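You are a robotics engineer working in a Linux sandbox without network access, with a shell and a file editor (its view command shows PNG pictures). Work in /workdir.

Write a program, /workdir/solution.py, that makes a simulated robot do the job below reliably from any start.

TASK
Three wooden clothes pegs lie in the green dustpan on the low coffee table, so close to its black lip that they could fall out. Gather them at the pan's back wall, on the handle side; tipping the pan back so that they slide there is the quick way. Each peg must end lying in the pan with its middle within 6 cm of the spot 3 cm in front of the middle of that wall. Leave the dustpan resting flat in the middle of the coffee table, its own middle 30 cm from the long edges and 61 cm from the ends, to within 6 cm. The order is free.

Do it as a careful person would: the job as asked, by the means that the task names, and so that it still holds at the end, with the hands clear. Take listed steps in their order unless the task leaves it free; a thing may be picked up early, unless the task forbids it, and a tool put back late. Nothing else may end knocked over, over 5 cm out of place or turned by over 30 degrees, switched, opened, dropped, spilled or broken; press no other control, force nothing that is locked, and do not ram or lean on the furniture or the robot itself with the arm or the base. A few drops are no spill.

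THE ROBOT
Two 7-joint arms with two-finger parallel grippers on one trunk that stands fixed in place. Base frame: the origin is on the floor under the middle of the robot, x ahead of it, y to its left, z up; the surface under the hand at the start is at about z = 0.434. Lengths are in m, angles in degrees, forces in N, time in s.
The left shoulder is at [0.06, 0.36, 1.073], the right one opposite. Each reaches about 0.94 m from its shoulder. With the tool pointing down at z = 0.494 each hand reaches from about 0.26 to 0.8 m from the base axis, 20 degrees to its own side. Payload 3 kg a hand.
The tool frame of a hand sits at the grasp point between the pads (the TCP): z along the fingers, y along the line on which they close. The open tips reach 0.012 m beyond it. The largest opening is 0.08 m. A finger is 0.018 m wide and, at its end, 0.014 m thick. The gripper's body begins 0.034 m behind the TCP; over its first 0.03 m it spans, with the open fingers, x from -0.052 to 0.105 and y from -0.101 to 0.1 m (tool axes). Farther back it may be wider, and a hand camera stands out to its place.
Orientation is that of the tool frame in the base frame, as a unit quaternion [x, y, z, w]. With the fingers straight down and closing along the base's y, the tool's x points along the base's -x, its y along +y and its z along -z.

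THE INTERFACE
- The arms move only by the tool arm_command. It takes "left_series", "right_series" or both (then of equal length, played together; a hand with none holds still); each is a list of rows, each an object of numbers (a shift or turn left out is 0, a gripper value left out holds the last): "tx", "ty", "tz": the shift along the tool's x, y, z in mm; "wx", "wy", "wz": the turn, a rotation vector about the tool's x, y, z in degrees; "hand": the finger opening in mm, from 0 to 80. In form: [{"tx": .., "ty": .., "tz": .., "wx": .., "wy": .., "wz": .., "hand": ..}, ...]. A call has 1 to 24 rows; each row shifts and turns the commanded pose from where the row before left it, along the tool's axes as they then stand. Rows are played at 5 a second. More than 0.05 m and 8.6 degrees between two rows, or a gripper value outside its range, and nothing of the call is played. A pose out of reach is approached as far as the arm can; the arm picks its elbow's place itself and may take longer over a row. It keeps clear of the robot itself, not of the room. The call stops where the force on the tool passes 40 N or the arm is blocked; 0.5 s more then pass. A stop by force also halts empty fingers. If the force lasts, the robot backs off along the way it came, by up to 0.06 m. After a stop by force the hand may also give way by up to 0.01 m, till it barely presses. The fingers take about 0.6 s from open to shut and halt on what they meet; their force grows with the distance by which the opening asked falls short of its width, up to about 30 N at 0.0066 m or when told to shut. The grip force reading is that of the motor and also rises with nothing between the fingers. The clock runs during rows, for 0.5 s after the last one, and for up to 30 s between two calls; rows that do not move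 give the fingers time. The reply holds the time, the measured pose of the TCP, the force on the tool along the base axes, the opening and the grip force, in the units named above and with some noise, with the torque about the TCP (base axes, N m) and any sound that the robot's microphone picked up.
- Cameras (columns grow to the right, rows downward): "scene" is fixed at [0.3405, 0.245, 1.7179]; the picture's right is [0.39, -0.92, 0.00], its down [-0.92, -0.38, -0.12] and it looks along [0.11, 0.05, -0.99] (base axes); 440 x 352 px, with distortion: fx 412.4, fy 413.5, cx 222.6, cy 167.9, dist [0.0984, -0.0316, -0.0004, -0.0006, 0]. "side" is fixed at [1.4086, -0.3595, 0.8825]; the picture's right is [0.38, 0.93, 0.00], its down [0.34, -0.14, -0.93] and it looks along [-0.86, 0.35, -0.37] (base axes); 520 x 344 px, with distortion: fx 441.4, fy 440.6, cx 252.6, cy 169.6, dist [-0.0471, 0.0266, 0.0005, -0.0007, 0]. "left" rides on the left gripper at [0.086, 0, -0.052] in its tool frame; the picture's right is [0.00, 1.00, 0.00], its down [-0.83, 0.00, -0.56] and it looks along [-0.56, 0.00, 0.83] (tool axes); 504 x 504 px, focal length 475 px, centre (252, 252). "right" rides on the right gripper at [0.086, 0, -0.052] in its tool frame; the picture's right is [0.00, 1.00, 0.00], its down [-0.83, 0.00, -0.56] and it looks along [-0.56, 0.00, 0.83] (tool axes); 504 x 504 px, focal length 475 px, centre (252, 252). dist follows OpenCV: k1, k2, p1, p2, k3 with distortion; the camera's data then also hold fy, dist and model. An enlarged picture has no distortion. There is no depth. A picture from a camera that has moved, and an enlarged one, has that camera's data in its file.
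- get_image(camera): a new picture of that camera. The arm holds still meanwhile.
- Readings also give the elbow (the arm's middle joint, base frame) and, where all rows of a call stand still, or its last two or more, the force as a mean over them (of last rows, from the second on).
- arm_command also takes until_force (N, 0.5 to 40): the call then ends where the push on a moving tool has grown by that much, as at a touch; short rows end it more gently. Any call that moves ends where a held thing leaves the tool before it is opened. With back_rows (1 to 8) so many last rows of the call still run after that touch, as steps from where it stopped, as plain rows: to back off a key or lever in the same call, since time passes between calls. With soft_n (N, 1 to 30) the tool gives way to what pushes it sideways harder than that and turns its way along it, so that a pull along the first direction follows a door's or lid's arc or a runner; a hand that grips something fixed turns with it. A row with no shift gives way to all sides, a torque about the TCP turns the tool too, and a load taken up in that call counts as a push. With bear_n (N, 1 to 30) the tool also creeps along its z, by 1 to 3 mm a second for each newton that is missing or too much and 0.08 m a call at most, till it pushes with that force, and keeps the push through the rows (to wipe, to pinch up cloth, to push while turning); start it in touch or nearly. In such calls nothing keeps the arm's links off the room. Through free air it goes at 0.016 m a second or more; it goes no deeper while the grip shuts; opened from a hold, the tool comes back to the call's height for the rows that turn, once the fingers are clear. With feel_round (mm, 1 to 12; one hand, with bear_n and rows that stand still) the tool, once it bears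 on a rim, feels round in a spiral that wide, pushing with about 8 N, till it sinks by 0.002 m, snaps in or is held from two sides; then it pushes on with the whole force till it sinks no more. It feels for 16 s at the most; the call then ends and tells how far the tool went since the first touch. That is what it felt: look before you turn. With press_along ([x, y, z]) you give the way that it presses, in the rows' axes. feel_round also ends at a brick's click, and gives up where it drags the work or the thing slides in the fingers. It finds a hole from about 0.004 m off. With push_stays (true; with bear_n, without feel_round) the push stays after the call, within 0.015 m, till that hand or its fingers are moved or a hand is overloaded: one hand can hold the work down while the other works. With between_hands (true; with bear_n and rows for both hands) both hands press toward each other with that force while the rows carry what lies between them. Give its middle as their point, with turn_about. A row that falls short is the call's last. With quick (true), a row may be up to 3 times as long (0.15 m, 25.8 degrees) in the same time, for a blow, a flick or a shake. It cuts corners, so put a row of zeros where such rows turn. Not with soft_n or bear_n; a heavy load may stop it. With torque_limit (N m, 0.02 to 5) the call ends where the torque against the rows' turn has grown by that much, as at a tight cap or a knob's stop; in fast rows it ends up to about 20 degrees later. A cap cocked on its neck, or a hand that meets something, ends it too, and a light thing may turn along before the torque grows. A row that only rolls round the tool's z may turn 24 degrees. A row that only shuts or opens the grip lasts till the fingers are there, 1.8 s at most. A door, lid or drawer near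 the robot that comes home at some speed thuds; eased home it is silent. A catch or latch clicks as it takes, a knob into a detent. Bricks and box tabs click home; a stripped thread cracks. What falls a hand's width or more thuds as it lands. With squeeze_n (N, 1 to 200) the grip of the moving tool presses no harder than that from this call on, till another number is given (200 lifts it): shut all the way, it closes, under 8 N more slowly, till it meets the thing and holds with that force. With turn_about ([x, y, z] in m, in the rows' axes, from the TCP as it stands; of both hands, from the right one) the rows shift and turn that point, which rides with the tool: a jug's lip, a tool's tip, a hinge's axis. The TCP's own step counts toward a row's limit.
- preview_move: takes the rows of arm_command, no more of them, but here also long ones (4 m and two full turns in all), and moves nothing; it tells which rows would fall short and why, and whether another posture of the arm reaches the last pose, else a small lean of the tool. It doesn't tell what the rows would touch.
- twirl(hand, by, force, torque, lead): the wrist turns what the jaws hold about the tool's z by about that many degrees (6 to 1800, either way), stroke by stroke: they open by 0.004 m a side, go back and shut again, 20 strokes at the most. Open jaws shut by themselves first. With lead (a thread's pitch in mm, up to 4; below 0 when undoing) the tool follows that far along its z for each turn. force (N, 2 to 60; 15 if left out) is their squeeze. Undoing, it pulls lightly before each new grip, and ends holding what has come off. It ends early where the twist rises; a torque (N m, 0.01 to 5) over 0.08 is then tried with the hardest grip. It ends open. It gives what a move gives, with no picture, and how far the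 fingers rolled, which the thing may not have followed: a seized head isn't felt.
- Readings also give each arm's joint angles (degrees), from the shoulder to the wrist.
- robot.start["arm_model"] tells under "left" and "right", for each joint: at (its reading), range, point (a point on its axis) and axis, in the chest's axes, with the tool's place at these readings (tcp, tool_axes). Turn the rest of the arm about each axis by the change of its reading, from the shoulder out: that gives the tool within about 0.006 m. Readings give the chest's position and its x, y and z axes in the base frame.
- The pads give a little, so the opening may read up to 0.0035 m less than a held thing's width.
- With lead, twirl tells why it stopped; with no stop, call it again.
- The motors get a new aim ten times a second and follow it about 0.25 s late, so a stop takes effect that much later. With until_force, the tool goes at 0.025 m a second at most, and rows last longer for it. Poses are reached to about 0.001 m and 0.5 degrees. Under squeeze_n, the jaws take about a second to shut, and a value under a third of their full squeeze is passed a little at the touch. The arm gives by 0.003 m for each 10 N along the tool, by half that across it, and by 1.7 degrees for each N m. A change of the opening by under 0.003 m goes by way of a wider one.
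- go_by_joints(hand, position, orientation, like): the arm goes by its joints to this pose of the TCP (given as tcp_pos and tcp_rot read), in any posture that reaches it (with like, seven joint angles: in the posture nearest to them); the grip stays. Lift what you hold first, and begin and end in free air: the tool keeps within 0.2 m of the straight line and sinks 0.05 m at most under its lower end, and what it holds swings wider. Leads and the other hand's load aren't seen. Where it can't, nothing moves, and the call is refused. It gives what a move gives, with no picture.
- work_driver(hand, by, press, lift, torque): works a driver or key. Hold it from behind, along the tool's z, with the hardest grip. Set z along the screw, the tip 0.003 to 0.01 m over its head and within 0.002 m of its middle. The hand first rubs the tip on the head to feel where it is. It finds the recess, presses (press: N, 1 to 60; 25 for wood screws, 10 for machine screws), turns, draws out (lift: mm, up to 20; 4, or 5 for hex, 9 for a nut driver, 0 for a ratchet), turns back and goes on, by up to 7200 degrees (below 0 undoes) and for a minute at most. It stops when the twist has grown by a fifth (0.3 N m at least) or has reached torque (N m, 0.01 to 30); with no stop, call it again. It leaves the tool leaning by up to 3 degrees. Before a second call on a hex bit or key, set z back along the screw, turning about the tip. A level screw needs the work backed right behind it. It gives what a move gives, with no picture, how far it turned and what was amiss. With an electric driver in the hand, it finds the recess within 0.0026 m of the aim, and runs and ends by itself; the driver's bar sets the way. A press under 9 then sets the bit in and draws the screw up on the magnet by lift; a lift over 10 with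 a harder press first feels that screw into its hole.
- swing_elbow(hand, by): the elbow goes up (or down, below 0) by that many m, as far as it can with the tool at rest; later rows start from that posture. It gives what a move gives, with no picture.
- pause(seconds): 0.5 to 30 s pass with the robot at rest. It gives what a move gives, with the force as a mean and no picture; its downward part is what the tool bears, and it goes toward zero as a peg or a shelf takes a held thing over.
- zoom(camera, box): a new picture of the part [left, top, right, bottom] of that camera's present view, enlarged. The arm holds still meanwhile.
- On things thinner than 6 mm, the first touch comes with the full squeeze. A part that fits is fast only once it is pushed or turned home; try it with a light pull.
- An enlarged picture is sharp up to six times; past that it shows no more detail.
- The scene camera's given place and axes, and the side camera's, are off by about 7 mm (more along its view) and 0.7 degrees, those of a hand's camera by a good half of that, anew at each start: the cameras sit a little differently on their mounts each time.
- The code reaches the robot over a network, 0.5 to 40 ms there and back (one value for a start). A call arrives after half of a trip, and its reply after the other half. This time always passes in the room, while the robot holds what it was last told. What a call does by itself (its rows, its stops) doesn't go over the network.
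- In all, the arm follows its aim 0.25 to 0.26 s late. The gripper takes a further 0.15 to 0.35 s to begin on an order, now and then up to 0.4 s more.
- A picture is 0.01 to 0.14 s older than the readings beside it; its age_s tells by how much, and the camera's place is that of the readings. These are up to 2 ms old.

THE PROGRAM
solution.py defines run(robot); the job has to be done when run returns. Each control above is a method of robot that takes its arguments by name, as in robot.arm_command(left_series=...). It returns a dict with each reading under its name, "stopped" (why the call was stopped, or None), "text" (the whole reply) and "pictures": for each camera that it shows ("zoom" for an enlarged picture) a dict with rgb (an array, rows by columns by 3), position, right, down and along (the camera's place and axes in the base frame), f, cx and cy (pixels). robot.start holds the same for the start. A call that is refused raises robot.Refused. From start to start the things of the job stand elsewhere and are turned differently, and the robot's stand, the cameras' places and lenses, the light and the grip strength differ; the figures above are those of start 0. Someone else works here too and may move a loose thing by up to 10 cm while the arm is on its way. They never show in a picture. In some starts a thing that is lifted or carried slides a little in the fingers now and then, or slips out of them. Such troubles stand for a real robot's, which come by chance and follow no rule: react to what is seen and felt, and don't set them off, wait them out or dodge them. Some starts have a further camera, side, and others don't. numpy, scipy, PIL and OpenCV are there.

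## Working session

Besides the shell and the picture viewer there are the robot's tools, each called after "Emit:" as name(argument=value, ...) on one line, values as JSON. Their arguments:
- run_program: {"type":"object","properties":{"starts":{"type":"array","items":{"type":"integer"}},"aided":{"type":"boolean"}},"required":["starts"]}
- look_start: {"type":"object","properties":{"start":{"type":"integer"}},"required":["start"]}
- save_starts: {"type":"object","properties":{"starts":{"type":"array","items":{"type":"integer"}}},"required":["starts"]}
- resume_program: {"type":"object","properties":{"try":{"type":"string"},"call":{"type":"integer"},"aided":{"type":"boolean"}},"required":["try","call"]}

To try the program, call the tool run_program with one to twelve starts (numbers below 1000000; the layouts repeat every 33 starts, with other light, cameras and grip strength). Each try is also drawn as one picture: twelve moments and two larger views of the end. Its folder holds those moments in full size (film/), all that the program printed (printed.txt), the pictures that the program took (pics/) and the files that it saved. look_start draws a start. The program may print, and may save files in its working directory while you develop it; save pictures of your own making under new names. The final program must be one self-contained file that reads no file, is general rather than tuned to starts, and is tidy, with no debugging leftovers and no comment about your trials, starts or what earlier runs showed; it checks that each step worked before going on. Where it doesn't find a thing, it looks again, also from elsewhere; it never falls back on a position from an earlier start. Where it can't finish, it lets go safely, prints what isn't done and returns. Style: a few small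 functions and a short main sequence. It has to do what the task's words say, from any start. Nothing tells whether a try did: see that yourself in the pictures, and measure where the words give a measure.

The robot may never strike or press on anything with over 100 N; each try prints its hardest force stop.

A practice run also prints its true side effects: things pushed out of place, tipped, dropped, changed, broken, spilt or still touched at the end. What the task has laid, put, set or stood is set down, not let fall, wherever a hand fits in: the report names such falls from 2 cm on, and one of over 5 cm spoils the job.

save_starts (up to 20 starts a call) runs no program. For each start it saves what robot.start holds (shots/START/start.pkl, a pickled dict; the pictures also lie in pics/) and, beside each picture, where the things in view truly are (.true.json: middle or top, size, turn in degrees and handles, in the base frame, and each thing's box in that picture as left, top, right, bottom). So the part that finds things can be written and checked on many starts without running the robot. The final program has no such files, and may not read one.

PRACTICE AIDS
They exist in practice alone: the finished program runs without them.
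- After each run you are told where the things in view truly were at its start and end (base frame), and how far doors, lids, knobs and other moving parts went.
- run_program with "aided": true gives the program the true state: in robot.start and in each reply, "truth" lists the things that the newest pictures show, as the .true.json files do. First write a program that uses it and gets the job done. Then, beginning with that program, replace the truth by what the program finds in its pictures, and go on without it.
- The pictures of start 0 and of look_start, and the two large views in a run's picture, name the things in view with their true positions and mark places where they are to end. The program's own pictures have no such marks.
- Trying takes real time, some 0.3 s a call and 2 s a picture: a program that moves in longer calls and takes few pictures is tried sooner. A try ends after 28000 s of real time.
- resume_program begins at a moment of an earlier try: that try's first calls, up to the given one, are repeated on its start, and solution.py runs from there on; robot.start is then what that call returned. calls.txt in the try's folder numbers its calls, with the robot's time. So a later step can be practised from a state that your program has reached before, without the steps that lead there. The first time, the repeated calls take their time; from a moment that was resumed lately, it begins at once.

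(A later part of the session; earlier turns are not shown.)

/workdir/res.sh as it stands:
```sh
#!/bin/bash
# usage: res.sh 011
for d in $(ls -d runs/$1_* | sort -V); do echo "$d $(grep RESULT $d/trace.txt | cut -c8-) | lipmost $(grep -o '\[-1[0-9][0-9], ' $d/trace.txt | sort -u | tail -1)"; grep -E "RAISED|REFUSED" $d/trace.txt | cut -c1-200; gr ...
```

```bash
cd /workdir && ./res.sh 013; grep -c "still_there -> .*False" runs/013*/trace.txt | tr '\n' ' '; for d in runs/013_*; do grep -oE "g [0-9.]+ q .*tilt [1-9][0-9]" $d/trace.txt | tail -1 | cut -c1-100; done
```

```text
runs/013_start38 t 137.1 calls 79 pan off 11 tilt 0 yaw 0.0 pegs [28, 10, 31] table [0.448, 0.191, 0.434] | lipmost [-144, 
runs/013_start39 t 135.6 calls 79 pan off 15 tilt 0 yaw 1.0 pegs [27, 9, 29] table [0.448, 0.141, 0.434] | lipmost [-144, 
runs/013_start41 t 253.2 calls 170 pan off 13 tilt 0 yaw 0.0 pegs [25, 19, 66] table [0.448, 0.091, 0.434] | lipmost [-145, 
    locate_pegs RAISED the dustpan is not seen lying flat
    locate_pegs RAISED the dustpan is not seen lying flat
    locate_pegs RAISED the dustpan is not seen lying flat
    locate_pegs RAISED the dustpan is not seen lying flat
    locate_pegs RAISED the dustpan is not seen lying flat
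    locate_pegs RAISED the dustpan is not seen lying flat
    locate_pegs RAISED the dustpan is not seen lying flat
    locate_pegs RAISED the dustpan is not seen lying flat
    locate_pegs RAISED the dustpan is not seen lying flat
    locate_pegs RAISED the dustpan is not seen lying flat
runs/013_start42 t 153.4 calls 91 pan off 13 tilt 0 yaw 1.0 pegs [38, 11, 30] table [0.498, 0.091, 0.434] | lipmost [-145, 
    locate_pegs RAISED the dustpan is not seen lying flat
runs/013_start44 t 135.6 calls 79 pan off 16 tilt 0 yaw 1.0 pegs [24, 11, 33] table [0.448, 0.191, 0.434] | lipmost [-145, 
runs/013_start45 t 218.5 calls 151 pan off 8 tilt 0 yaw 0.0 pegs [113, 115, 82] table [0.448, 0.091, 0.434] | lipmost [-145, 
    locate_pegs RAISED the dustpan is not seen lying flat
    locate_pegs RAISED the dustpan is not seen lying flat
    locate_pegs RAISED the dustpan is not seen lying flat
    locate_pegs RAISED the dustpan is not seen lying flat
    locate_pegs RAISED the dustpan is not seen lying flat
    locate_pegs RAISED the dustpan is not seen lying flat
    locate_pegs RAISED the dustpan is not seen lying flat
    locate_pegs RAISED the dustpan is not seen lying flat
    locate_pegs RAISED the dustpan is not seen lying flat
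    locate_pegs RAISED the dustpan is not seen lying flat
    locate_pegs RAISED the dustpan is not seen lying flat
    locate_pegs RAISED the dustpan is not seen lying flat
runs/013_start47 t 174.9 calls 109 pan off 12 tilt 0 yaw 0.0 pegs [38, 13, 31] table [0.448, 0.141, 0.434] | lipmost [-144, 
    locate_pegs RAISED the dustpan is not seen lying flat
    locate_pegs RAISED the dustpan is not seen lying flat
    locate_pegs RAISED the dustpan is not seen lying flat
runs/013_start48 t 153.0 calls 90 pan off 9 tilt 0 yaw 0.0 pegs [27, 10, 34] table [0.448, 0.141, 0.434] | lipmost [-144, 
    locate_pegs RAISED the dustpan is not seen lying flat
runs/013_start49 t 137.7 calls 79 pan off 11 tilt 0 yaw 0.0 pegs [26, 8, 32] table [0.448, 0.191, 0.434] | lipmost [-145, 
runs/013_start50 t 231.1 calls 155 pan off 6 tilt 0 yaw 0.0 pegs [103, 115, 86] table [0.448, 0.091, 0.434] | lipmost [-145, 
    locate_pegs RAISED the dustpan is not seen lying flat
    locate_pegs RAISED the dustpan is not seen lying flat
    locate_pegs RAISED the dustpan is not seen lying flat
    locate_pegs RAISED the dustpan is not seen lying flat
    locate_pegs RAISED the dustpan is not seen lying flat
    locate_pegs RAISED the dustpan is not seen lying flat
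    locate_pegs RAISED the dustpan is not seen lying flat
    locate_pegs RAISED the dustpan is not seen lying flat
    locate_pegs RAISED the dustpan is not seen lying flat
    locate_pegs RAISED the dustpan is not seen lying flat
    locate_pegs RAISED the dustpan is not seen lying flat
runs/013_start73 t 161.7 calls 93 pan off 14 tilt 0 yaw 45.0 pegs [32, 4, 29] table [0.429, 0.204, 0.434] | lipmost [-144, 
runs/013_start79 t 244.9 calls 197 pan off 8 tilt 0 yaw -180.0 pegs [113, 114, 112] table [0.452, -0.141, 0.434] | lipmost [-144, 
    locate_pegs RAISED three pegs are not seen in the pan
    locate_pegs RAISED three pegs are not seen in the pan
    locate_pegs RAISED three pegs are not seen in the pan
    locate_pegs RAISED three pegs are not seen in the pan
    locate_pegs RAISED three pegs are not seen in the pan
    locate_pegs RAISED three pegs are not seen in the pan
    locate_pegs RAISED three pegs are not seen in the pan
    locate_pegs RAISED three pegs are not seen in the pan
    locate_pegs RAISED three pegs are not seen in the pan
    locate_pegs RAISED three pegs are not seen in the pan
    locate_pegs RAISED three pegs are not seen in the pan
    locate_pegs RAISED three pegs are not seen in the pan
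    locate_pegs RAISED three pegs are not seen in the pan
runs/013_start38/trace.txt:0 runs/013_start39/trace.txt:0 runs/013_start41/trace.txt:0 runs/013_start42/trace.txt:0 runs/013_start44/trace.txt:0 runs/013_start45/trace.txt:0 runs/013_start47/trace.txt:0 runs/013_start48/trace.txt:0 runs/013_start49/trace.txt:0 runs/013_start50/trace.txt:0 runs/013_start73/trace.txt:0 runs/013_start79/trace.txt:0 g 30.2 q [18, 82, -1, 74, 13, 61, 7] pan [0.5, 0.19, 0.476] 1.0 tilt 30
g 26.2 q [17, 85, 4, 68, 9, 63, 14] pan [0.503, 0.141, 0.475] 1.0 tilt 30
g 43.1 q [21, 88, 6, 62, 9, 66, 16] pan [0.499, 0.095, 0.476] 0.0 tilt 32
g 28.4 q [20, 88, 6, 61, 8, 66, 17] pan [0.501, 0.095, 0.472] 0.0 tilt 26
g 20.7 q [18, 82, 0, 75, 14, 60, 8] pan [0.492, 0.176, 0.474] 1.0 tilt 30
g 32.9 q [17, 85, 4, 69, 8, 63, 13] pan [0.499, 0.145, 0.476] 0.0 tilt 32
g 44.1 q [18, 84, 4, 70, 9, 62, 13] pan [0.495, 0.138, 0.476] 0.0 tilt 32
g 40.2 q [18, 82, -1, 75, 13, 60, 8] pan [0.494, 0.182, 0.476] 1.0 tilt 32
g 41.5 q [-7, 75, 11, 99, 23, 37, 21] pan [0.468, 0.238, 0.476] 45.0 tilt 32
```

```bash
cd /workdir && cat main.py
```

```text
"""Gather the pegs at the dustpan's back wall and leave the pan in the middle of the table.

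The pan is drawn to the middle by a side wall, pegs that lie far to a side are slid inward,
and the pan is tipped back by its handle. Each step follows from a fresh look.

A pan is (x, y, z, yaw) of its own frame: the origin is under the middle of the back wall,
u points along the handle, v across the pan and h up. A peg is (u, v, yaw) in that frame.
A pose is (position, rotation) of the tool.
"""
import cv2
import numpy as np
from scipy.optimize import minimize
from scipy.spatial.transform import Rotation

TABLE_Z, TABLE_LENGTH, TABLE_WIDTH = 0.434, 1.22, 0.60
PEG_LENGTH, PEG_WIDTH = 0.072, 0.0135
PAN_MIDDLE, TRAY = (-0.05, 0, 0), (-0.11, 0, 0)  # the middle with and without the handle
PAN_CORNERS = [half + [(u, -v, h) for u, v, h in half] for half in (  # of the green tray and of the handle
    [(-0.166, 0.1225, 0.004), (-0.166, 0.1225, 0.014), (-0.045, 0.1225, 0.05), (0.005, 0.1225, 0.05), (0.005, 0.1225, 0)],
    [(0, 0.01, 0.043), (0.04, 0.012, 0.047), (0.1, 0.012, 0.053), (0.132, 0.008, 0.056)])]
PAN_UNDERSIDE = [(0.003, 0, 0), (0.133, 0, 0.045)]  # what comes nearest to the table as it tips back
HANDLE_GRIP = np.array([0.016, 0, 0.034])  # here the fingers also brace the back wall
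HANDLE_LEAST = 0.016  # a narrower grip holds no handle
SPOT = (-0.03, 0)
TILTS = (8, 16, 21, 26, 32)

DOWN = Rotation.from_quat([0, 1, 0, 0])
CAMERA_DOWN = DOWN * Rotation.from_euler("y", 34, degrees=True)
CAMERA_IN_TOOL = (0.086, 0, -0.052)
UP = np.array([0, 0, 1.0])


class Setback(Exception):
    """A step did not go as planned."""


class OutOfReach(Setback):
    """This arm cannot do the step."""


# ---------------------------------------------------------------- geometry

def turn(axis, degrees):
    return Rotation.from_euler(axis, degrees, degrees=True)


def in_base(pan, points):
    return np.asarray(points) @ turn("z", pan[3]).as_matrix().T + pan[:3]


def centred(middle, yaw):
    """The pan as it lies with its middle on that point."""
    return np.r_[middle - turn("z", yaw).apply(PAN_MIDDLE), yaw]


def grid(xs, ys, z):
    x, y = np.meshgrid(xs, ys, indexing="ij")
    return np.stack([x, y, np.full_like(x, z)], -1)


def project(picture, points):
    seen = (points - picture["position"]) @ np.array([picture[k] for k in ("right", "down", "along")]).T
    xy = seen[..., :2] / np.maximum(seen[..., 2:], 1e-3)
    k1, k2 = picture.get("dist", (0, 0))[:2]
    r2 = np.minimum((xy ** 2).sum(-1, keepdims=True), 1)
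    focal = picture["f"], picture.get("fy", picture["f"])
    return xy * (1 + k1 * r2 + k2 * r2 ** 2) * focal + (picture["cx"] - 0.5, picture["cy"] - 0.5)


def sample(picture, image, cells):
    """The image's values where the picture shows a grid of points; 0 out of view."""
    return cv2.remap(np.float32(image), np.float32(project(picture, cells)), None, cv2.INTER_LINEAR)


# ---------------------------------------------------------------- seeing

def channels(picture):
    return cv2.split(cv2.GaussianBlur(np.float32(picture["rgb"]), (0, 0), 0.8))


def brown(picture):
    r, g, _ = channels(picture)
    return r - g > 0.15 * (r + g + 6)


def green(picture):
    r, g, b = channels(picture)
    return g - np.maximum(r, b) > 0.17 * (g + 6)


def woodiness(picture):
    r, g, b = channels(picture)
    return r - g + 0.25 * (r - b) - 0.025 * (r + g + 6)


def find_table(pictures):
    """The middle and yaw of the table-sized rectangle that is most brown."""
    cells = grid(np.arange(-0.6, 1.6, 0.01), np.arange(-1.1, 1.1, 0.01), TABLE_Z)
    votes = np.array([sample(p, np.where(brown(p), 1, -1), cells) for p in pictures])
    evidence = np.float32(np.where(votes.max(0) > 0, 1, 0.5 * votes.min(0)))

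    def scores(yaw):
        box = cv2.boxPoints(((70, 70), (100 * TABLE_WIDTH - 1, 100 * TABLE_LENGTH - 1), -yaw))
        top = cv2.fillConvexPoly(np.zeros((141, 141), np.float32), np.int32(16 * box), 1, shift=4)
        return cv2.filter2D(evidence, -1, top / top.sum(), borderType=cv2.BORDER_CONSTANT)

    yaw = max(range(180), key=lambda a: scores(a).max())
    score = scores(yaw)
    best = cells[score > score.max() - 0.008]
    if score.max() < 0.5 or np.ptp(best, axis=0).max() > 0.06:
        raise Setback("the table is not seen well enough")
    return best.mean(0), yaw


def find_green_patch(pictures, middle, yaw):
    """The middle of the largest green patch on the table."""
    cells = in_base(np.r_[middle, yaw], grid(np.arange(-0.65, 0.65, 0.01), np.arange(-0.34, 0.34, 0.01), 0.02))
    mask = np.uint8(np.max([sample(p, green(p), cells) for p in pictures], 0) > 0.5)
    _, labels, stats, _ = cv2.connectedComponentsWithStats(mask)
    areas = stats[1:, cv2.CC_STAT_AREA]
    if areas.max(initial=0) < 100:
        raise Setback("the dustpan is not seen on the table")
    return cells[labels == 1 + areas.argmax()].mean(0)


def pan_mask(picture):
    mask = cv2.morphologyEx(np.uint8(green(picture)), cv2.MORPH_OPEN, np.ones((5, 5)))
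    outlines = cv2.findContours(mask, cv2.RETR_EXTERNAL, cv2.CHAIN_APPROX_SIMPLE)[0]
    return cv2.drawContours(np.zeros_like(mask), sorted(outlines, key=cv2.contourArea)[-1:], -1, 1, cv2.FILLED)


def misfit(pan, picture, mask):
    """How far the outline of a pan lying there differs from the mask, from 0 to 1."""
    drawn = np.zeros_like(mask)
    for part in PAN_CORNERS:
        corners = project(picture, in_base(pan, part))
        cv2.fillConvexPoly(drawn, cv2.convexHull(np.int32(16 * corners.clip(-4000, 4000))), 1, shift=4)
    return (cv2.countNonZero(drawn ^ mask) + 1) / (cv2.countNonZero(drawn | mask) + 1)


def refine(cost, guess, steps):
    for scale in (1, 0.3):
        simplex = np.vstack([guess, guess + scale * np.diag(steps)])
        fit = minimize(cost, guess, method="Nelder-Mead", options=dict(initial_simplex=simplex, xatol=1, fatol=1e-4))
        guess = fit.x
    return fit.x, fit.fun


def find_pan(picture):
    mask = pan_mask(picture)
    cells = grid(np.arange(-0.3, 0.3, 0.002), np.arange(-0.3, 0.3, 0.002), 0) + np.r_[picture["position"][:2], TABLE_Z]
    inside = cells[sample(picture, mask, cells) > 0.5]
    if len(inside) < 1000:
        raise Setback("the dustpan is not in view")
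    guesses = [np.r_[inside.mean(0) + turn("z", yaw).apply([0.072, 0, 0]), yaw] for yaw in range(0, 360, 6)]

    def cost(pan):
        return misfit(pan, picture, mask)

    pan, error = refine(cost, min(guesses, key=cost), [0.01, 0.01, 0.01, 3])
    if error > 0.12 or abs(pan[2] - TABLE_Z) > 0.025:
        raise Setback("the dustpan is not seen lying flat")
    return pan


def still_there(picture, pan):
    mask = pan_mask(picture)
    shift, error = refine(lambda xy: misfit(pan + np.r_[xy, 0, 0], picture, mask), np.zeros(2), [0.01, 0.01])
    return np.linalg.norm(shift) < 0.016 and error < 0.3


def find_pegs(picture, pan):
    """The three peg-sized bars that together cover most of the wood on the pan's floor."""
    size = 0.002
    cells = grid(np.arange(-0.204, 0.003, size), np.arange(-0.114, 0.115, size), 0.013)
    least = np.where(cells[..., 0] < -0.163, 15, 0)  # the black lip is nearer to wood in hue than the floor is
    wood = cells[sample(picture, woodiness(picture), in_base(pan, cells)) > least][:, :2]
    area = PEG_LENGTH * PEG_WIDTH / size ** 2
    if len(wood) > 5 * area:
        return None
    bars, covers = [], []
    for yaw in range(0, 180, 5):
        along, across = np.abs((wood[:, None] - wood) @ turn("z", yaw).as_matrix()[:2, :2]).T
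        cover = (along < PEG_LENGTH / 2) & (across < PEG_WIDTH / 2)
        filled = cover.sum(1) > area / 2
        bars += [(u, v, yaw) for u, v in wood[filled]]
        covers += list(cover[filled])
    if not bars:
        return None
    covers = np.float32(covers)
    triples = np.random.default_rng(0).integers(len(bars), size=(200, 3))
    for _ in range(9):
        bare = 1 - covers[triples[:, 1:]].max(1)
        triples = np.c_[triples[:, 1:], (bare @ covers.T).argmax(1)]
    best = triples[covers[triples].max(1).sum(1).argmax()]
    own_share = covers[best] @ (covers[best].sum(0) == 1) / area
    return [bars[i] for i in best] if own_share.min() > 0.45 else None


# ---------------------------------------------------------------- moving

class Arm:
    def __init__(self, robot, hand):
        self.robot, self.hand, self.reading = robot, hand, robot.start
        self.side = 1 if hand == "left" else -1
        self.aim = self.pose()  # the commanded pose, from which rows count
        self.shut = False

    def pose(self):
        return np.array(self.reading[self.hand + "_tcp_pos"]), Rotation.from_quat(self.reading[self.hand + "_tcp_rot"])

    def width(self):
        return self.reading[self.hand + "_grip_width"]

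    def distance(self, point):
        return np.hypot(point[0] - 0.06, point[1] - 0.36 * self.side)

    def upright(self, yaw):
        """Fingers down at this yaw or half a turn from it, whichever suits the wrist."""
        return turn("z", self.side * (60 - (60 - self.side * yaw) % 180)) * DOWN

    def picture(self, camera=None):
        camera = camera or self.hand
        return self.robot.get_image(camera=camera)["pictures"][camera]

    def rows(self, way, step, swing):
        rows, (start, rotation) = [], self.aim
        for end, last in way:
            spin = (rotation.inv() * last).as_rotvec(degrees=True)
            count = 1 + int(max(np.linalg.norm(end - start) / step, np.linalg.norm(spin) / swing))
            for i in range(count):
                axes = rotation * Rotation.from_rotvec(spin * i / count, degrees=True)
                row = np.r_[1000 * axes.inv().apply(end - start), spin] / count
                rows.append(dict(zip(("tx", "ty", "tz", "wx", "wy", "wz"), row.tolist())))
            start, rotation = end, last
        return rows

    def reaches(self, way):
        return "fall short" not in self.robot.preview_move(**{self.hand + "_series": self.rows(way, 4, 360)})["text"]

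    def command(self, rows, **options):
        self.reading = self.robot.arm_command(**{self.hand + "_series": rows}, **options)

    def attempt(self, way, step=0.04, swing=8, **options):
        """Move through these poses. Gives the setback that ended the move early, if any."""
        rows = self.rows(way, step, swing)
        for i in range(0, len(rows), 24):
            self.command(rows[i:i + 24], **options)
            if self.reading["stopped"]:
                break
        self.aim = position, rotation = self.pose()
        if self.reading["stopped"]:
            return Setback(self.reading["stopped"])
        if np.linalg.norm(position - way[-1][0]) > 0.008 or (rotation.inv() * way[-1][1]).magnitude() > np.radians(4):
            return OutOfReach("a move fell short")
        self.aim = way[-1]

    def move(self, way, **options):
        setback = self.attempt(way, **options)
        if setback:
            raise setback

    def grip(self, opening, squeeze=200):
        self.command([{"hand": opening}] * 4, squeeze_n=squeeze)
        self.shut = opening == 0

    def pinch(self, thing, least, most, squeeze=200):
        self.grip(0, squeeze)
        if not least < self.width() < most:
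            raise Setback(f"the fingers missed the {thing}")

    def let_go(self, gap=20):
        """Open the fingers by that many mm and draw them straight back from the table."""
        if self.shut:
            self.grip(min(1000 * self.width() + gap, 80))
        position, rotation = self.aim
        if position[2] < TABLE_Z + 0.15:
            self.attempt([(position - rotation.apply([0, 0, 0.16]), rotation)], step=0.02)

    def aim_camera(self, place, yaw=0):
        """Bring the hand's camera to that place, looking straight down."""
        rotation = turn("z", yaw) * CAMERA_DOWN
        position = place - rotation.apply(CAMERA_IN_TOOL)
        bearing = np.degrees(np.arctan2(0.36 - self.side * position[1], position[0] - 0.06))
        try:
            self.reading = self.robot.go_by_joints(
                hand=self.hand, position=position.tolist(), orientation=rotation.as_quat().tolist(),
                like=[bearing, 30, 0, 110, 0, 60, bearing + self.side * yaw])
        except self.robot.Refused as refusal:
            raise OutOfReach(refusal)
        if self.reading["stopped"]:
            self.aim = self.pose()
            raise Setback(self.reading["stopped"])
        self.aim = position, rotation

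    def park(self, x=0.46, y=0.36):
        place = np.array([x, self.side * y, 1.19])
        position, rotation = self.aim
        if np.linalg.norm(position + rotation.apply(CAMERA_IN_TOOL) - place) > 0.02:
            self.aim_camera(place)


# ---------------------------------------------------------------- steps

def survey(arms):
    """The table's middle and the dustpan's rough place, seen from high up."""
    pictures = []
    for x, y in ((0.46, 0.36), (0.6, 0.22), (0.36, 0.3)):
        for arm in arms:
            arm.park(x, y)
        pictures += [arms[0].picture("scene")] + [arm.picture() for arm in arms]
        try:
            middle, yaw = find_table(pictures)
            return middle, find_green_patch(pictures, middle, yaw)
        except Setback as setback:
            trouble = setback
    raise trouble


def locate_pan(arm, place):
    """The pan near that place. Two views a quarter turn apart cancel the camera's mounting error."""
    origins = []
    for yaw in (0, -90 * arm.side):
        arm.aim_camera(np.r_[place[:2], TABLE_Z + 0.42], yaw)
        pan = find_pan(arm.picture())
        origins.append(complex(*pan[:2]))
        place = in_base(pan, TRAY)
    if abs(origins[1] - origins[0]) > 0.03:
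        raise Setback("the dustpan has been moved")
    quarter = -1j * arm.side
    origin = (origins[1] - quarter * origins[0]) / (1 - quarter)
    return np.array([origin.real, origin.imag, TABLE_Z, pan[3]])


def locate_pegs(arm, pan):
    for viewpoint in ((-0.12, 0, 0.38), (-0.16, 0.06, 0.42), (-0.07, -0.06, 0.42)):
        arm.aim_camera(in_base(pan, viewpoint))
        picture = arm.picture()
        pegs = find_pegs(picture, find_pan(picture))
        if pegs:
            return pegs
    raise Setback("three pegs are not seen in the pan")


def approach(arm, pan, grasp, opening):
    """Hover over a grasp, make sure that the pan is still there, and come down gently."""
    hover = grasp[0] + 0.08 * UP, grasp[1]
    arm.move([hover])
    arm.grip(opening)
    if not still_there(arm.picture(), pan):
        arm.let_go()
        now = locate_pan(arm, in_base(pan, TRAY))
        if np.linalg.norm(in_base(now, PAN_CORNERS[0]) - in_base(pan, PAN_CORNERS[0]), axis=1).max() > 0.01:
            raise Setback("the dustpan has been moved")
        arm.move([hover])
    arm.move([grasp], step=0.004, until_force=5)


def draw_to_middle(arm, pan, middle):
    """Pinch a side wall and slide the pan toward the middle as far as the arm reaches. Gives the shift."""
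    wall = min((in_base(pan, (-0.06, v, 0.032)) for v in (-0.121, 0.121)), key=arm.distance)
    rotation = arm.upright(pan[3])
    for share in (1, 0.75, 0.5):
        end = wall + share * (middle - in_base(pan, PAN_MIDDLE))
        if arm.reaches([(point, rotation) for point in (wall + 0.08 * UP, wall, end)]):
            break
    else:
        raise OutOfReach("the pan's side wall is out of reach")
    approach(arm, pan, (wall, rotation), 50)
    arm.pinch("side wall", 0.001, 0.008)
    arm.move([(point, rotation) for point in (wall + 0.003 * UP, end + 0.003 * UP, end)], step=0.012)
    arm.let_go()
    return end - wall


def slide_inward(arm, pan, peg, pegs):
    """Pinch a peg's outer end and slide it toward the centre line, in a lane that the others leave free."""
    u, v, yaw = peg
    outward = np.sign(v)
    lane = max(np.arange(-0.15, -0.109, 0.001),
               key=lambda at: min([0.02] + [abs(at - other[0]) for other in pegs if other != peg]) - 0.1 * abs(at - u))
    beside = np.array([u + np.clip(lane - u, -0.003, 0.003), v, 0.0185])  # so it is squeezed away from the others
    rotation = arm.upright(pan[3] + yaw)
    grasp = in_base(pan, beside + turn("z", yaw).apply([0.022 * outward, 0, 0])), rotation
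    way = [(in_base(pan, (lane, (offset + 0.022) * outward, 0.0195)), turn("z", 90 - yaw) * rotation)
           for offset in (abs(v), 0.016)]
    if not arm.reaches([grasp] + way):
        raise OutOfReach("a peg is out of reach")
    approach(arm, pan, grasp, 36)
    arm.pinch("peg", 0.005, 0.02, squeeze=5)
    arm.move(way, step=0.006, swing=4)
    arm.let_go(gap=8)


def holding(pan, hold, tilt, clearance):
    """The tool's pose with the pan held by its handle, tipped back and that far above the table."""
    rotation = turn("z", pan[3]) * turn("y", tilt)
    lowest = rotation.apply(PAN_UNDERSIDE)[:, 2].min()
    return pan[:3] + rotation.apply(HANDLE_GRIP) + (clearance - lowest) * UP, rotation * hold


def plan_tipping(arm, pan, hold, middle):
    """Where the arm can tip the pan with some range to spare, and where it then sets it down."""
    for swivel in (0, -30, 30, -60, 60):
        rest = centred(middle, pan[3] + swivel)
        for shift in (0, -0.05, 0.05):
            site = rest + (shift, 0, 0, 0)
            way = [holding(pan, hold, 0, clearance) for clearance in (0.08, 0)]
            way += [holding(site, hold, tilt, 0.01) for tilt in TILTS + (TILTS[-1] + 6,)]
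            if arm.reaches(way + [holding(rest, hold, 0, -0.005)]):
                return site, rest
    raise OutOfReach("the pan cannot be tipped from here")


def grasp_handle(arm, pan, hold):
    """Straddle the handle, push up to the back wall so that the fingers brace it, and shut. Gives the pan then."""
    along = np.r_[turn("z", pan[3]).apply([1, 0, 0]), 0]
    approach(arm, pan, holding(pan + 0.016 * along, hold, 0, 0), 50)
    pushed = pan - 0.005 * along
    arm.move([holding(pushed, hold, 0, 0)], step=0.004, until_force=10)
    arm.pinch("handle", HANDLE_LEAST, 0.03)
    return pushed


def set_down(arm, rest, hold):
    """Level the pan, higher up if it has sunk in the fingers and touches, and lower it till the table bears it."""
    for clearance in (0.015, 0.035):
        if arm.width() > HANDLE_LEAST:
            if not arm.attempt([holding(rest, hold, 0, clearance)], step=0.003, swing=2, until_force=10):
                break
    if arm.width() > HANDLE_LEAST:
        arm.attempt([holding(rest, hold, 0, -0.01)], step=0.002, swing=1, until_force=5)
    arm.let_go()


def tip_back(arm, pan, middle):
    """Tip the pan by its handle till the pegs slide to the wall, and set it down in the middle."""
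    hold = turn("y", 6) * turn("z", -pan[3]) * arm.upright(pan[3])
    site, rest = plan_tipping(arm, pan, hold, middle)
    pan = grasp_handle(arm, pan, hold)
    try:
        arm.move([holding(pan, hold, TILTS[0], 0.01)], step=0.005, swing=2)
        for tilt in TILTS:
            arm.move([holding(site, hold, tilt, 0.01)], step=0.01, swing=2)
        arm.move([arm.aim] * 5)
    finally:
        set_down(arm, rest, hold)


def gather(arm, pan, middle):
    """True if the pegs lie at the back wall; otherwise take one step toward that."""
    pegs = locate_pegs(arm, pan)
    if all(np.hypot(u - SPOT[0], v - SPOT[1]) < 0.053 for u, v, _ in pegs):
        return True
    strays = [peg for peg in pegs if abs(peg[1]) > 0.035 and peg[0] < -0.1]  # the hand fits in only near the lip
    if strays:
        slide_inward(arm, pan, max(strays), pegs)
    else:
        tip_back(arm, pan, middle)
    return False


def run(robot):
    arms = [Arm(robot, hand) for hand in ("left", "right")]
    arm, place, shunned, central = arms[0], None, None, False
    for _ in range(14):
        try:
            if place is None:
                middle, place = survey(arms)
            arm, idle = sorted(arms, key=lambda a: (a is shunned, a.distance(place)))
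            idle.park()
            pan = locate_pan(arm, place)
            place, shunned = in_base(pan, TRAY), None
            central = np.linalg.norm(in_base(pan, PAN_MIDDLE) - middle) < 0.025
            if not central:
                place += draw_to_middle(arm, pan, middle)
            elif gather(arm, pan, middle):
                print("Done: the pegs lie at the back wall and the dustpan rests in the middle of the table.")
                return
        except (Setback, robot.Refused) as setback:
            print(f"Looking again: {setback}")
            arm.let_go()
            place, shunned = None, arm if isinstance(setback, OutOfReach) else None
    print("Not done: the pegs were not seen gathered at the back wall"
          + ("." if central else ", nor the dustpan in the middle of the table."))
```

```bash
cd /workdir && cat wrap.py && cat res.sh && ls runs | tail -20
```

```text
# ---- development wrapper
_run = run
import pickle, time, builtins
_OUT = open('trace.txt', 'w')
def _log(*a):
    _OUT.write(' '.join(str(x) for x in a) + '\n'); _OUT.flush()
def _state(r):
    t = r.get('truth') or []
    pans = [x for x in t if x['name'] == 'dustpan' and 'centre' in x]
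    if not pans: return ''
    pan = pans[0]
    T = turn('z', pan['yaw'] + 180) * turn('y', pan['tilt'])
    o = np.array(pan['centre']) + T.apply([0.039, 0, -0.032])
    pegs = [np.round(T.inv().apply(np.array(x['centre']) - o) * 1000).astype(int).tolist() + [round((x['yaw'] - pan['yaw']) % 180)] for x in t if x['name'] == 'clothes peg']
    return f"pan {np.round(o,3).tolist()} {(pan['yaw']+360)%360-180} tilt {pan['tilt']} {pegs}"
class _Proxy:
    def __init__(s, robot): s.robot = robot; s.start = robot.start; s.Refused = robot.Refused; s.n = 0; s.last = robot.start
    def __getattr__(s, name):
        def call(**k):
            s.n += 1
            try: r = getattr(s.robot, name)(**k)
            except s.Refused as e: _log(s.n, name, 'REFUSED', e); raise
            if name == 'preview_move': _log(s.n, name, r['text'][:160].replace('\n', ' ')); return r
            s.last = r if 'truth' in r and 't' in r else s.last
            h = k.get('hand') or ('left' if 'left_series' in k else 'right' if 'right_series' in k else None)
            if h: _log(s.n, name[:3], h, r['t'], r[h + '_tcp_pos'], 'F', r[h + '_contact_force'], 'T', r[h + '_wrist_torque'], 'w', r[h + '_grip_width'], 'g', r[h + '_gripper_force'], 'q', [round(q) for q in r[h + '_joint angles']], _state(r), ('STOP ' + r['stopped'][:110]) if r['stopped'] else '', *[l for l in r['text'].split('\n') if 'sound' in l or 'hear' in l or 'short' in l or 'longer' in l])
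            else: _log(s.n, name, k)
            return r
        return call
def _trace(name):
    f = globals()[name]
    def g(*a, **k):
        t = time.process_time()
        try: r = f(*a, **k)
        except Setback as e: _log('   ', name, 'RAISED', e); raise
        _log('   ', name, '->', repr(r).replace('np.float64', '').replace('\n', ' ')[:260], round(time.process_time() - t, 1)); return r
    globals()[name] = g
for _n in ('find_table', 'find_green_patch', 'refine', 'find_pegs', 'locate_pan', 'locate_pegs', 'still_there', 'plan_tipping', 'draw_to_middle', 'slide_inward', 'tip_back'): _trace(_n)
np.set_printoptions(precision=4, suppress=True)
def run(robot):
    p = _Proxy(robot); _log('start', _state(robot.start))
    _run(p)
    t = p.last.get('truth')
    if t:
        tab = [x for x in robot.start['truth'] + t if x['name'] == 'coffee table'][0]
        pan = [x for x in t if x['name'] == 'dustpan' and 'centre' in x][0]
        T = turn('z', pan['yaw'] + 180); spot = np.array(pan['centre']) + T.apply([0.009, 0, 0])
        d = [round(1000 * float(np.hypot(*(np.array(x['centre']) - spot)[:2]))) for x in t if x['name'] == 'clothes peg']
        _log('RESULT t', p.last['t'], 'calls', p.n, 'pan off', round(1000 * float(np.hypot(*(np.array(pan['centre']) - tab['top'])[:2]))), 'tilt', pan['tilt'], 'yaw', (pan['yaw'] + 360) % 360 - 180, 'pegs', d, 'table', tab['top'])
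#!/bin/bash
# usage: res.sh 011
for d in $(ls -d runs/$1_* | sort -V); do echo "$d $(grep RESULT $d/trace.txt | cut -c8-) | lipmost $(grep -o '\[-1[0-9][0-9], ' $d/trace.txt | sort -u | tail -1)"; grep -E "RAISED|REFUSED" $d/trace.txt | cut -c1-200; grep -E "sound|hear" $d/trace.txt | cut -c1-30,180-400; done
011_start56
011_start57
011_start61
011_start64
012_start40
012_start46
012_start56
012_start57
013_start38
013_start39
013_start41
013_start42
013_start44
013_start45
013_start47
013_start48
013_start49
013_start50
013_start73
013_start79
```

```bash
cd /workdir && ./res.sh 013; cut -c1-260 runs/013_start45/trace.txt | head -50; ls runs/013_start45/pics | head -40
```

```text
runs/013_start38 t 137.1 calls 79 pan off 11 tilt 0 yaw 0.0 pegs [28, 10, 31] table [0.448, 0.191, 0.434] | lipmost [-144, 
runs/013_start39 t 135.6 calls 79 pan off 15 tilt 0 yaw 1.0 pegs [27, 9, 29] table [0.448, 0.141, 0.434] | lipmost [-144, 
runs/013_start41 t 253.2 calls 170 pan off 13 tilt 0 yaw 0.0 pegs [25, 19, 66] table [0.448, 0.091, 0.434] | lipmost [-145, 
    locate_pegs RAISED the dustpan is not seen lying flat
    locate_pegs RAISED the dustpan is not seen lying flat
    locate_pegs RAISED the dustpan is not seen lying flat
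    locate_pegs RAISED the dustpan is not seen lying flat
    locate_pegs RAISED the dustpan is not seen lying flat
    locate_pegs RAISED the dustpan is not seen lying flat
    locate_pegs RAISED the dustpan is not seen lying flat
    locate_pegs RAISED the dustpan is not seen lying flat
    locate_pegs RAISED the dustpan is not seen lying flat
    locate_pegs RAISED the dustpan is not seen lying flat
runs/013_start42 t 153.4 calls 91 pan off 13 tilt 0 yaw 1.0 pegs [38, 11, 30] table [0.498, 0.091, 0.434] | lipmost [-145, 
    locate_pegs RAISED the dustpan is not seen lying flat
runs/013_start44 t 135.6 calls 79 pan off 16 tilt 0 yaw 1.0 pegs [24, 11, 33] table [0.448, 0.191, 0.434] | lipmost [-145, 
runs/013_start45 t 218.5 calls 151 pan off 8 tilt 0 yaw 0.0 pegs [113, 115, 82] table [0.448, 0.091, 0.434] | lipmost [-145, 
    locate_pegs RAISED the dustpan is not seen lying flat
    locate_pegs RAISED the dustpan is not seen lying flat
    locate_pegs RAISED the dustpan is not seen lying flat
    locate_pegs RAISED the dustpan is not seen lying flat
    locate_pegs RAISED the dustpan is not seen lying flat
    locate_pegs RAISED the dustpan is not seen lying flat
    locate_pegs RAISED the dustpan is not seen lying flat
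    locate_pegs RAISED the dustpan is not seen lying flat
    locate_pegs RAISED the dustpan is not seen lying flat
    locate_pegs RAISED the dustpan is not seen lying flat
    locate_pegs RAISED the dustpan is not seen lying flat
    locate_pegs RAISED the dustpan is not seen lying flat
runs/013_start47 t 174.9 calls 109 pan off 12 tilt 0 yaw 0.0 pegs [38, 13, 31] table [0.448, 0.141, 0.434] | lipmost [-144, 
    locate_pegs RAISED the dustpan is not seen lying flat
    locate_pegs RAISED the dustpan is not seen lying flat
    locate_pegs RAISED the dustpan is not seen lying flat
runs/013_start48 t 153.0 calls 90 pan off 9 tilt 0 yaw 0.0 pegs [27, 10, 34] table [0.448, 0.141, 0.434] | lipmost [-144, 
    locate_pegs RAISED the dustpan is not seen lying flat
runs/013_start49 t 137.7 calls 79 pan off 11 tilt 0 yaw 0.0 pegs [26, 8, 32] table [0.448, 0.191, 0.434] | lipmost [-145, 
runs/013_start50 t 231.1 calls 155 pan off 6 tilt 0 yaw 0.0 pegs [103, 115, 86] table [0.448, 0.091, 0.434] | lipmost [-145, 
    locate_pegs RAISED the dustpan is not seen lying flat
    locate_pegs RAISED the dustpan is not seen lying flat
    locate_pegs RAISED the dustpan is not seen lying flat
    locate_pegs RAISED the dustpan is not seen lying flat
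    locate_pegs RAISED the dustpan is not seen lying flat
    locate_pegs RAISED the dustpan is not seen lying flat
    locate_pegs RAISED the dustpan is not seen lying flat
    locate_pegs RAISED the dustpan is not seen lying flat
    locate_pegs RAISED the dustpan is not seen lying flat
    locate_pegs RAISED the dustpan is not seen lying flat
    locate_pegs RAISED the dustpan is not seen lying flat
runs/013_start73 t 161.7 calls 93 pan off 14 tilt 0 yaw 45.0 pegs [32, 4, 29] table [0.429, 0.204, 0.434] | lipmost [-144, 
runs/013_start79 t 244.9 calls 197 pan off 8 tilt 0 yaw -180.0 pegs [113, 114, 112] table [0.452, -0.141, 0.434] | lipmost [-144, 
    locate_pegs RAISED three pegs are not seen in the pan
    locate_pegs RAISED three pegs are not seen in the pan
    locate_pegs RAISED three pegs are not seen in the pan
    locate_pegs RAISED three pegs are not seen in the pan
    locate_pegs RAISED three pegs are not seen in the pan
    locate_pegs RAISED three pegs are not seen in the pan
    locate_pegs RAISED three pegs are not seen in the pan
    locate_pegs RAISED three pegs are not seen in the pan
    locate_pegs RAISED three pegs are not seen in the pan
    locate_pegs RAISED three pegs are not seen in the pan
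    locate_pegs RAISED three pegs are not seen in the pan
    locate_pegs RAISED three pegs are not seen in the pan
    locate_pegs RAISED three pegs are not seen in the pan
start pan [0.577, -0.242, 0.434] 0.0 tilt 0 [[-131, -50, 9, 88], [-144, 9, 9, 90], [-131, 50, 9, 92]]
1 go_ left 2.4 [0.5022, 0.3609, 1.099] F [0.3, -0.3, 0.2] T [-0.01, -0.01, 0.03] w 0.0801 g 0.1 q [6, 2, -6, 109, 0, 102, 0] pan [0.577, -0.242, 0.434] 0.0 tilt 0 [[-131, -50, 9, 88], [-144, 9, 9, 90], [-131, 50, 9, 92]] 
2 go_ right 5.5 [0.5022, -0.3599, 1.0987] F [-0.3, 0.5, -0.3] T [0.02, 0.02, 0.02] w 0.08 g 0.1 q [-4, 3, 5, 109, 0, 102, 0] pan [0.577, -0.242, 0.434] 0.0 tilt 0 [[-131, -50, 9, 88], [-144, 9, 9, 90], [-131, 50, 9, 92]] 
3 get_image {'camera': 'scene'}
4 get_image {'camera': 'left'}
5 get_image {'camera': 'right'}
    find_table -> (array([0.445, 0.085, 0.434]), 87) 4.6
    find_green_patch -> array([ 0.5176, -0.2492,  0.454 ]) 0.0
6 go_ right 12.0 [0.5601, -0.2487, 0.7625] F [0.1, 0.1, -0.8] T [0.03, 0.05, 0.02] w 0.08 g 0.1 q [9, 42, 1, 105, 5, 68, 7] pan [0.577, -0.242, 0.434] 0.0 tilt 0 [[-131, -50, 9, 88], [-144, 9, 9, 90], [-131, 50, 9, 92]] 
7 get_image {'camera': 'right'}
    refine -> (array([ 0.5798, -0.242 ,  0.4318,  0.1027]), (0.022996535964835675)) 0.1
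8 go_ right 14.0 [0.4697, -0.2, 0.7625] F [1.0, 0.0, -0.3] T [-0.04, -0.02, -0.04] w 0.08 g 0.1 q [43, 29, -13, 133, -35, 42, -29] pan [0.577, -0.242, 0.434] 0.0 tilt 0 [[-131, -50, 9, 88], [-144, 9, 9, 90], [-131, 50, 9, 92]] 
9 get_image {'camera': 'right'}
    refine -> (array([ 0.5795, -0.2412,  0.4328,  0.107 ]), (0.012773828944302028)) 0.1
    locate_pan -> array([ 0.5792, -0.2418,  0.434 ,  0.107 ]) 0.5
10 preview_move every row is in reach
11 arm right 17.4 [0.5193, -0.364, 0.5473] F [1.1, -0.1, 0.3] T [0.03, -0.02, 0.03] w 0.08 g 0.1 q [0, 63, 0, 122, 0, -4, -1] pan [0.577, -0.242, 0.434] 0.0 tilt 0 [[-131, -50, 9, 88], [-144, 9, 9, 90], [-131, 50, 9, 92]] 
12 arm right 19.3 [0.5194, -0.3633, 0.5472] F [-0.4, 0.7, 0.2] T [0.0, 0.02, 0.0] w 0.0501 g 0.1 q [0, 63, 0, 122, 0, -4, -1] pan [0.577, -0.242, 0.434] 0.0 tilt 0 [[-131, -50, 9, 88], [-144, 9, 9, 90], [-131, 50, 9, 92]] 
13 get_image {'camera': 'right'}
    refine -> (array([-0.0055, -0.0011]), (0.03387583908503044)) 0.1
    still_there -> np.True_ 0.1
14 arm right 24.0 [0.5189, -0.362, 0.4656] F [0.0, 0.4, 0.4] T [-0.01, 0.01, 0.03] w 0.0501 g 0.2 q [0, 77, 0, 108, 0, -6, 0] pan [0.577, -0.242, 0.434] 0.0 tilt 0 [[-131, -50, 9, 88], [-144, 9, 9, 90], [-131, 50, 9, 92]] 
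15 arm right 25.9 [0.5188, -0.362, 0.4656] F [-0.5, 0.3, 0.6] T [-0.09, 0.08, 0.0] w 0.0029 g 34.8 q [0, 77, 0, 108, 0, -6, 0] pan [0.577, -0.241, 0.434] 0.0 tilt 0 [[-131, -51, 9, 88], [-144, 8, 9, 90], [-131, 50, 9, 92]] 
16 arm right 31.2 [0.4516, -0.1025, 0.4685] F [-0.6, 0.0, -3.0] T [-0.33, -0.06, 0.03] w 0.0029 g 35.0 q [35, 77, 1, 107, 16, -4, 20] pan [0.51, 0.018, 0.436] 0.0 tilt 0 [[-131, -50, 9, 88], [-144, 9, 9, 90], [-130, 50, 8, 92]] 
17 arm right 33.1 [0.4348, -0.0351, 0.467] F [-1.5, 0.4, -2.3] T [-0.33, -0.12, -0.01] w 0.0029 g 34.6 q [44, 78, 0, 101, 18, 0, 26] pan [0.493, 0.086, 0.434] 0.0 tilt 0 [[-131, -51, 10, 88], [-144, 8, 10, 90], [-131, 50, 10, 92]] 
18 arm right 34.9 [0.4348, -0.0352, 0.467] F [-0.6, 0.9, 0.2] T [-0.02, 0.0, 0.0] w 0.0228 g 0.2 q [44, 78, 0, 101, 18, 0, 26] pan [0.493, 0.086, 0.434] 0.0 tilt 0 [[-131, -51, 9, 88], [-144, 8, 9, 90], [-130, 50, 9, 92]] 
19 arm right 37.2 [0.4353, -0.0348, 0.6268] F [-0.5, -0.3, -0.6] T [0.02, 0.0, -0.02] w 0.0228 g 0.1 q [46, 51, -2, 124, 19, 5, 26] pan [0.493, 0.086, 0.434] 0.0 tilt 0 [[-131, -51, 9, 88], [-144, 8, 9, 90], [-130, 50, 9, 92]] 
    draw_to_middle -> array([-0.0842,  0.3269,  0.    ]) 0.1
20 go_ right 40.2 [0.5026, -0.3603, 1.0985] F [0.1, 0.9, 0.0] T [-0.02, 0.0, 0.01] w 0.0228 g 0.0 q [3, 3, -3, 109, 0, 102, 0] pan [0.493, 0.086, 0.434] 0.0 tilt 0 [[-131, -51, 9, 88], [-144, 8, 9, 90], [-130, 50, 9, 92]] 
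21 go_ left 42.0 [0.427, 0.0849, 0.7623] F [-0.3, -0.5, -1.3] T [-0.02, -0.01, -0.02] w 0.0801 g 0.1 q [23, 34, 8, 121, 15, 56, 20] pan [0.493, 0.086, 0.434] 0.0 tilt 0 [[-131, -51, 9, 88], [-144, 8, 9, 90], [-130, 50, 9, 92]] 
22 get_image {'camera': 'left'}
    refine -> (array([0.4942, 0.0836, 0.4298, 0.084 ]), (0.014766250258409379)) 0.1
23 go_ left 43.9 [0.384, 0.0412, 0.7634] F [0.1, -0.1, -1.0] T [-0.04, 0.03, 0.02] w 0.0801 g 0.1 q [58, 32, -6, 124, -22, 54, -21] pan [0.493, 0.086, 0.434] 0.0 tilt 0 [[-131, -51, 9, 88], [-144, 8, 9, 90], [-130, 50, 9, 92]] 
24 get_image {'camera': 'left'}
    refine -> (array([ 0.4913,  0.0887,  0.4303, -0.0503]), (0.015788458399489547)) 0.1
    locate_pan -> array([ 0.4953,  0.0876,  0.434 , -0.0503]) 0.4
25 go_ left 45.9 [0.4172, 0.0874, 0.723] F [0.1, -1.6, 0.0] T [-0.04, 0.0, 0.01] w 0.0801 g 0.0 q [23, 38, 8, 121, 15, 52, 18] pan [0.493, 0.086, 0.434] 0.0 tilt 0 [[-131, -51, 9, 88], [-144, 8, 9, 90], [-130, 50, 9, 92]] 
26 get_image {'camera': 'left'}
    refine -> (array([0.4937, 0.0836, 0.4288, 0.0236]), (0.014334487517857574)) 0.1
    find_pegs -> [((-0.13199999999999992), (0.05200000000000014), 90), ((-0.13399999999999992), (-0.047999999999999945), 90), ((-0.14599999999999994), (0.010000000000000106), 90)] 1.3
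    locate_pegs -> [((-0.13199999999999992), (0.05200000000000014), 90), ((-0.13399999999999992), (-0.047999999999999945), 90), ((-0.14599999999999994), (0.010000000000000106), 90)] 1.5
27 preview_move every row is in reach
28 arm left 50.4 [0.3661, 0.1609, 0.5318] F [0.0, -0.2, 0.2] T [-0.02, 0.0, 0.03] w 0.0801 g 0.1 q [39, 66, -9, 132, -26, -20, -31] pan [0.493, 0.086, 0.434] 0.0 tilt 0 [[-131, -51, 9, 88], [-144, 8, 9, 90], [-130, 50, 9, 92]] 
29 arm left 52.3 [0.3661, 0.1613, 0.5319] F [-0.2, 0.1, -0.6] T [-0.02, 0.03, -0.03] w 0.0357 g 0.0 q [39, 66, -9, 132, -26, -20, -30] pan [0.493, 0.086, 0.434] 0.0 tilt 0 [[-131, -51, 9, 88], [-144, 8, 9, 90], [-130, 50, 9, 92]] 
30 get_image {'camera': 'left'}
    refine -> (array([0.0002, 0.    ]), (0.0919593406738662)) 0.0
    still_there -> np.True_ 0.1
31 arm left 56.9 [0.3671, 0.162, 0.4531] F [0.0, 0.4, 0.4] T [0.02, -0.02, 0.03] w 0.0357 g 0.0 q [38, 80, -8, 118, -24, -20, -31] pan [0.493, 0.086, 0.434] 0.0 tilt 0 [[-131, -51, 9, 88], [-144, 8, 9, 90], [-130, 50, 9, 92]] 
32 arm left 63.5 [0.3672, 0.1621, 0.4532] F [-0.9, 0.8, -0.7] T [-0.01, 0.0, 0.0] w 0.012 g 4.5 q [38, 80, -8, 118, -24, -20, -31] pan [0.493, 0.086, 0.434] 0.0 tilt 0 [[-131, -51, 9, 88], [-144, 8, 9, 90], [-126, 49, 9, 90]] 
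33 arm left 66.1 [0.3819, 0.1249, 0.4537] F [-0.5, -0.5, 0.3] T [0.0, 0.0, 0.02] w 0.012 g 4.4 q [38, 79, -6, 114, -24, -15, -30] pan [0.493, 0.086, 0.434] 0.0 tilt 0 [[-131, -51, 9, 88], [-144, 8, 9, 90], [-111, 13, 10, 90]] 
000_left.json
000_left.png
000_right.json
000_right.png
000_scene.json
000_scene.png
000_side.json
000_side.png
004_scene.json
004_scene.png
005_left.json
005_left.png
006_right.json
006_right.png
009_right.json
009_right.png
011_right.json
011_right.png
016_right.json
016_right.png
028_left.json
028_left.png
031_left.json
031_left.png
033_left.json
033_left.png
038_left.json
038_left.png
048_left.json
048_left.png
050_left.json
050_left.png
053_left.json
053_left.png
055_scene.json
055_scene.png
056_left.json
056_left.png
057_right.json
057_right.png
```

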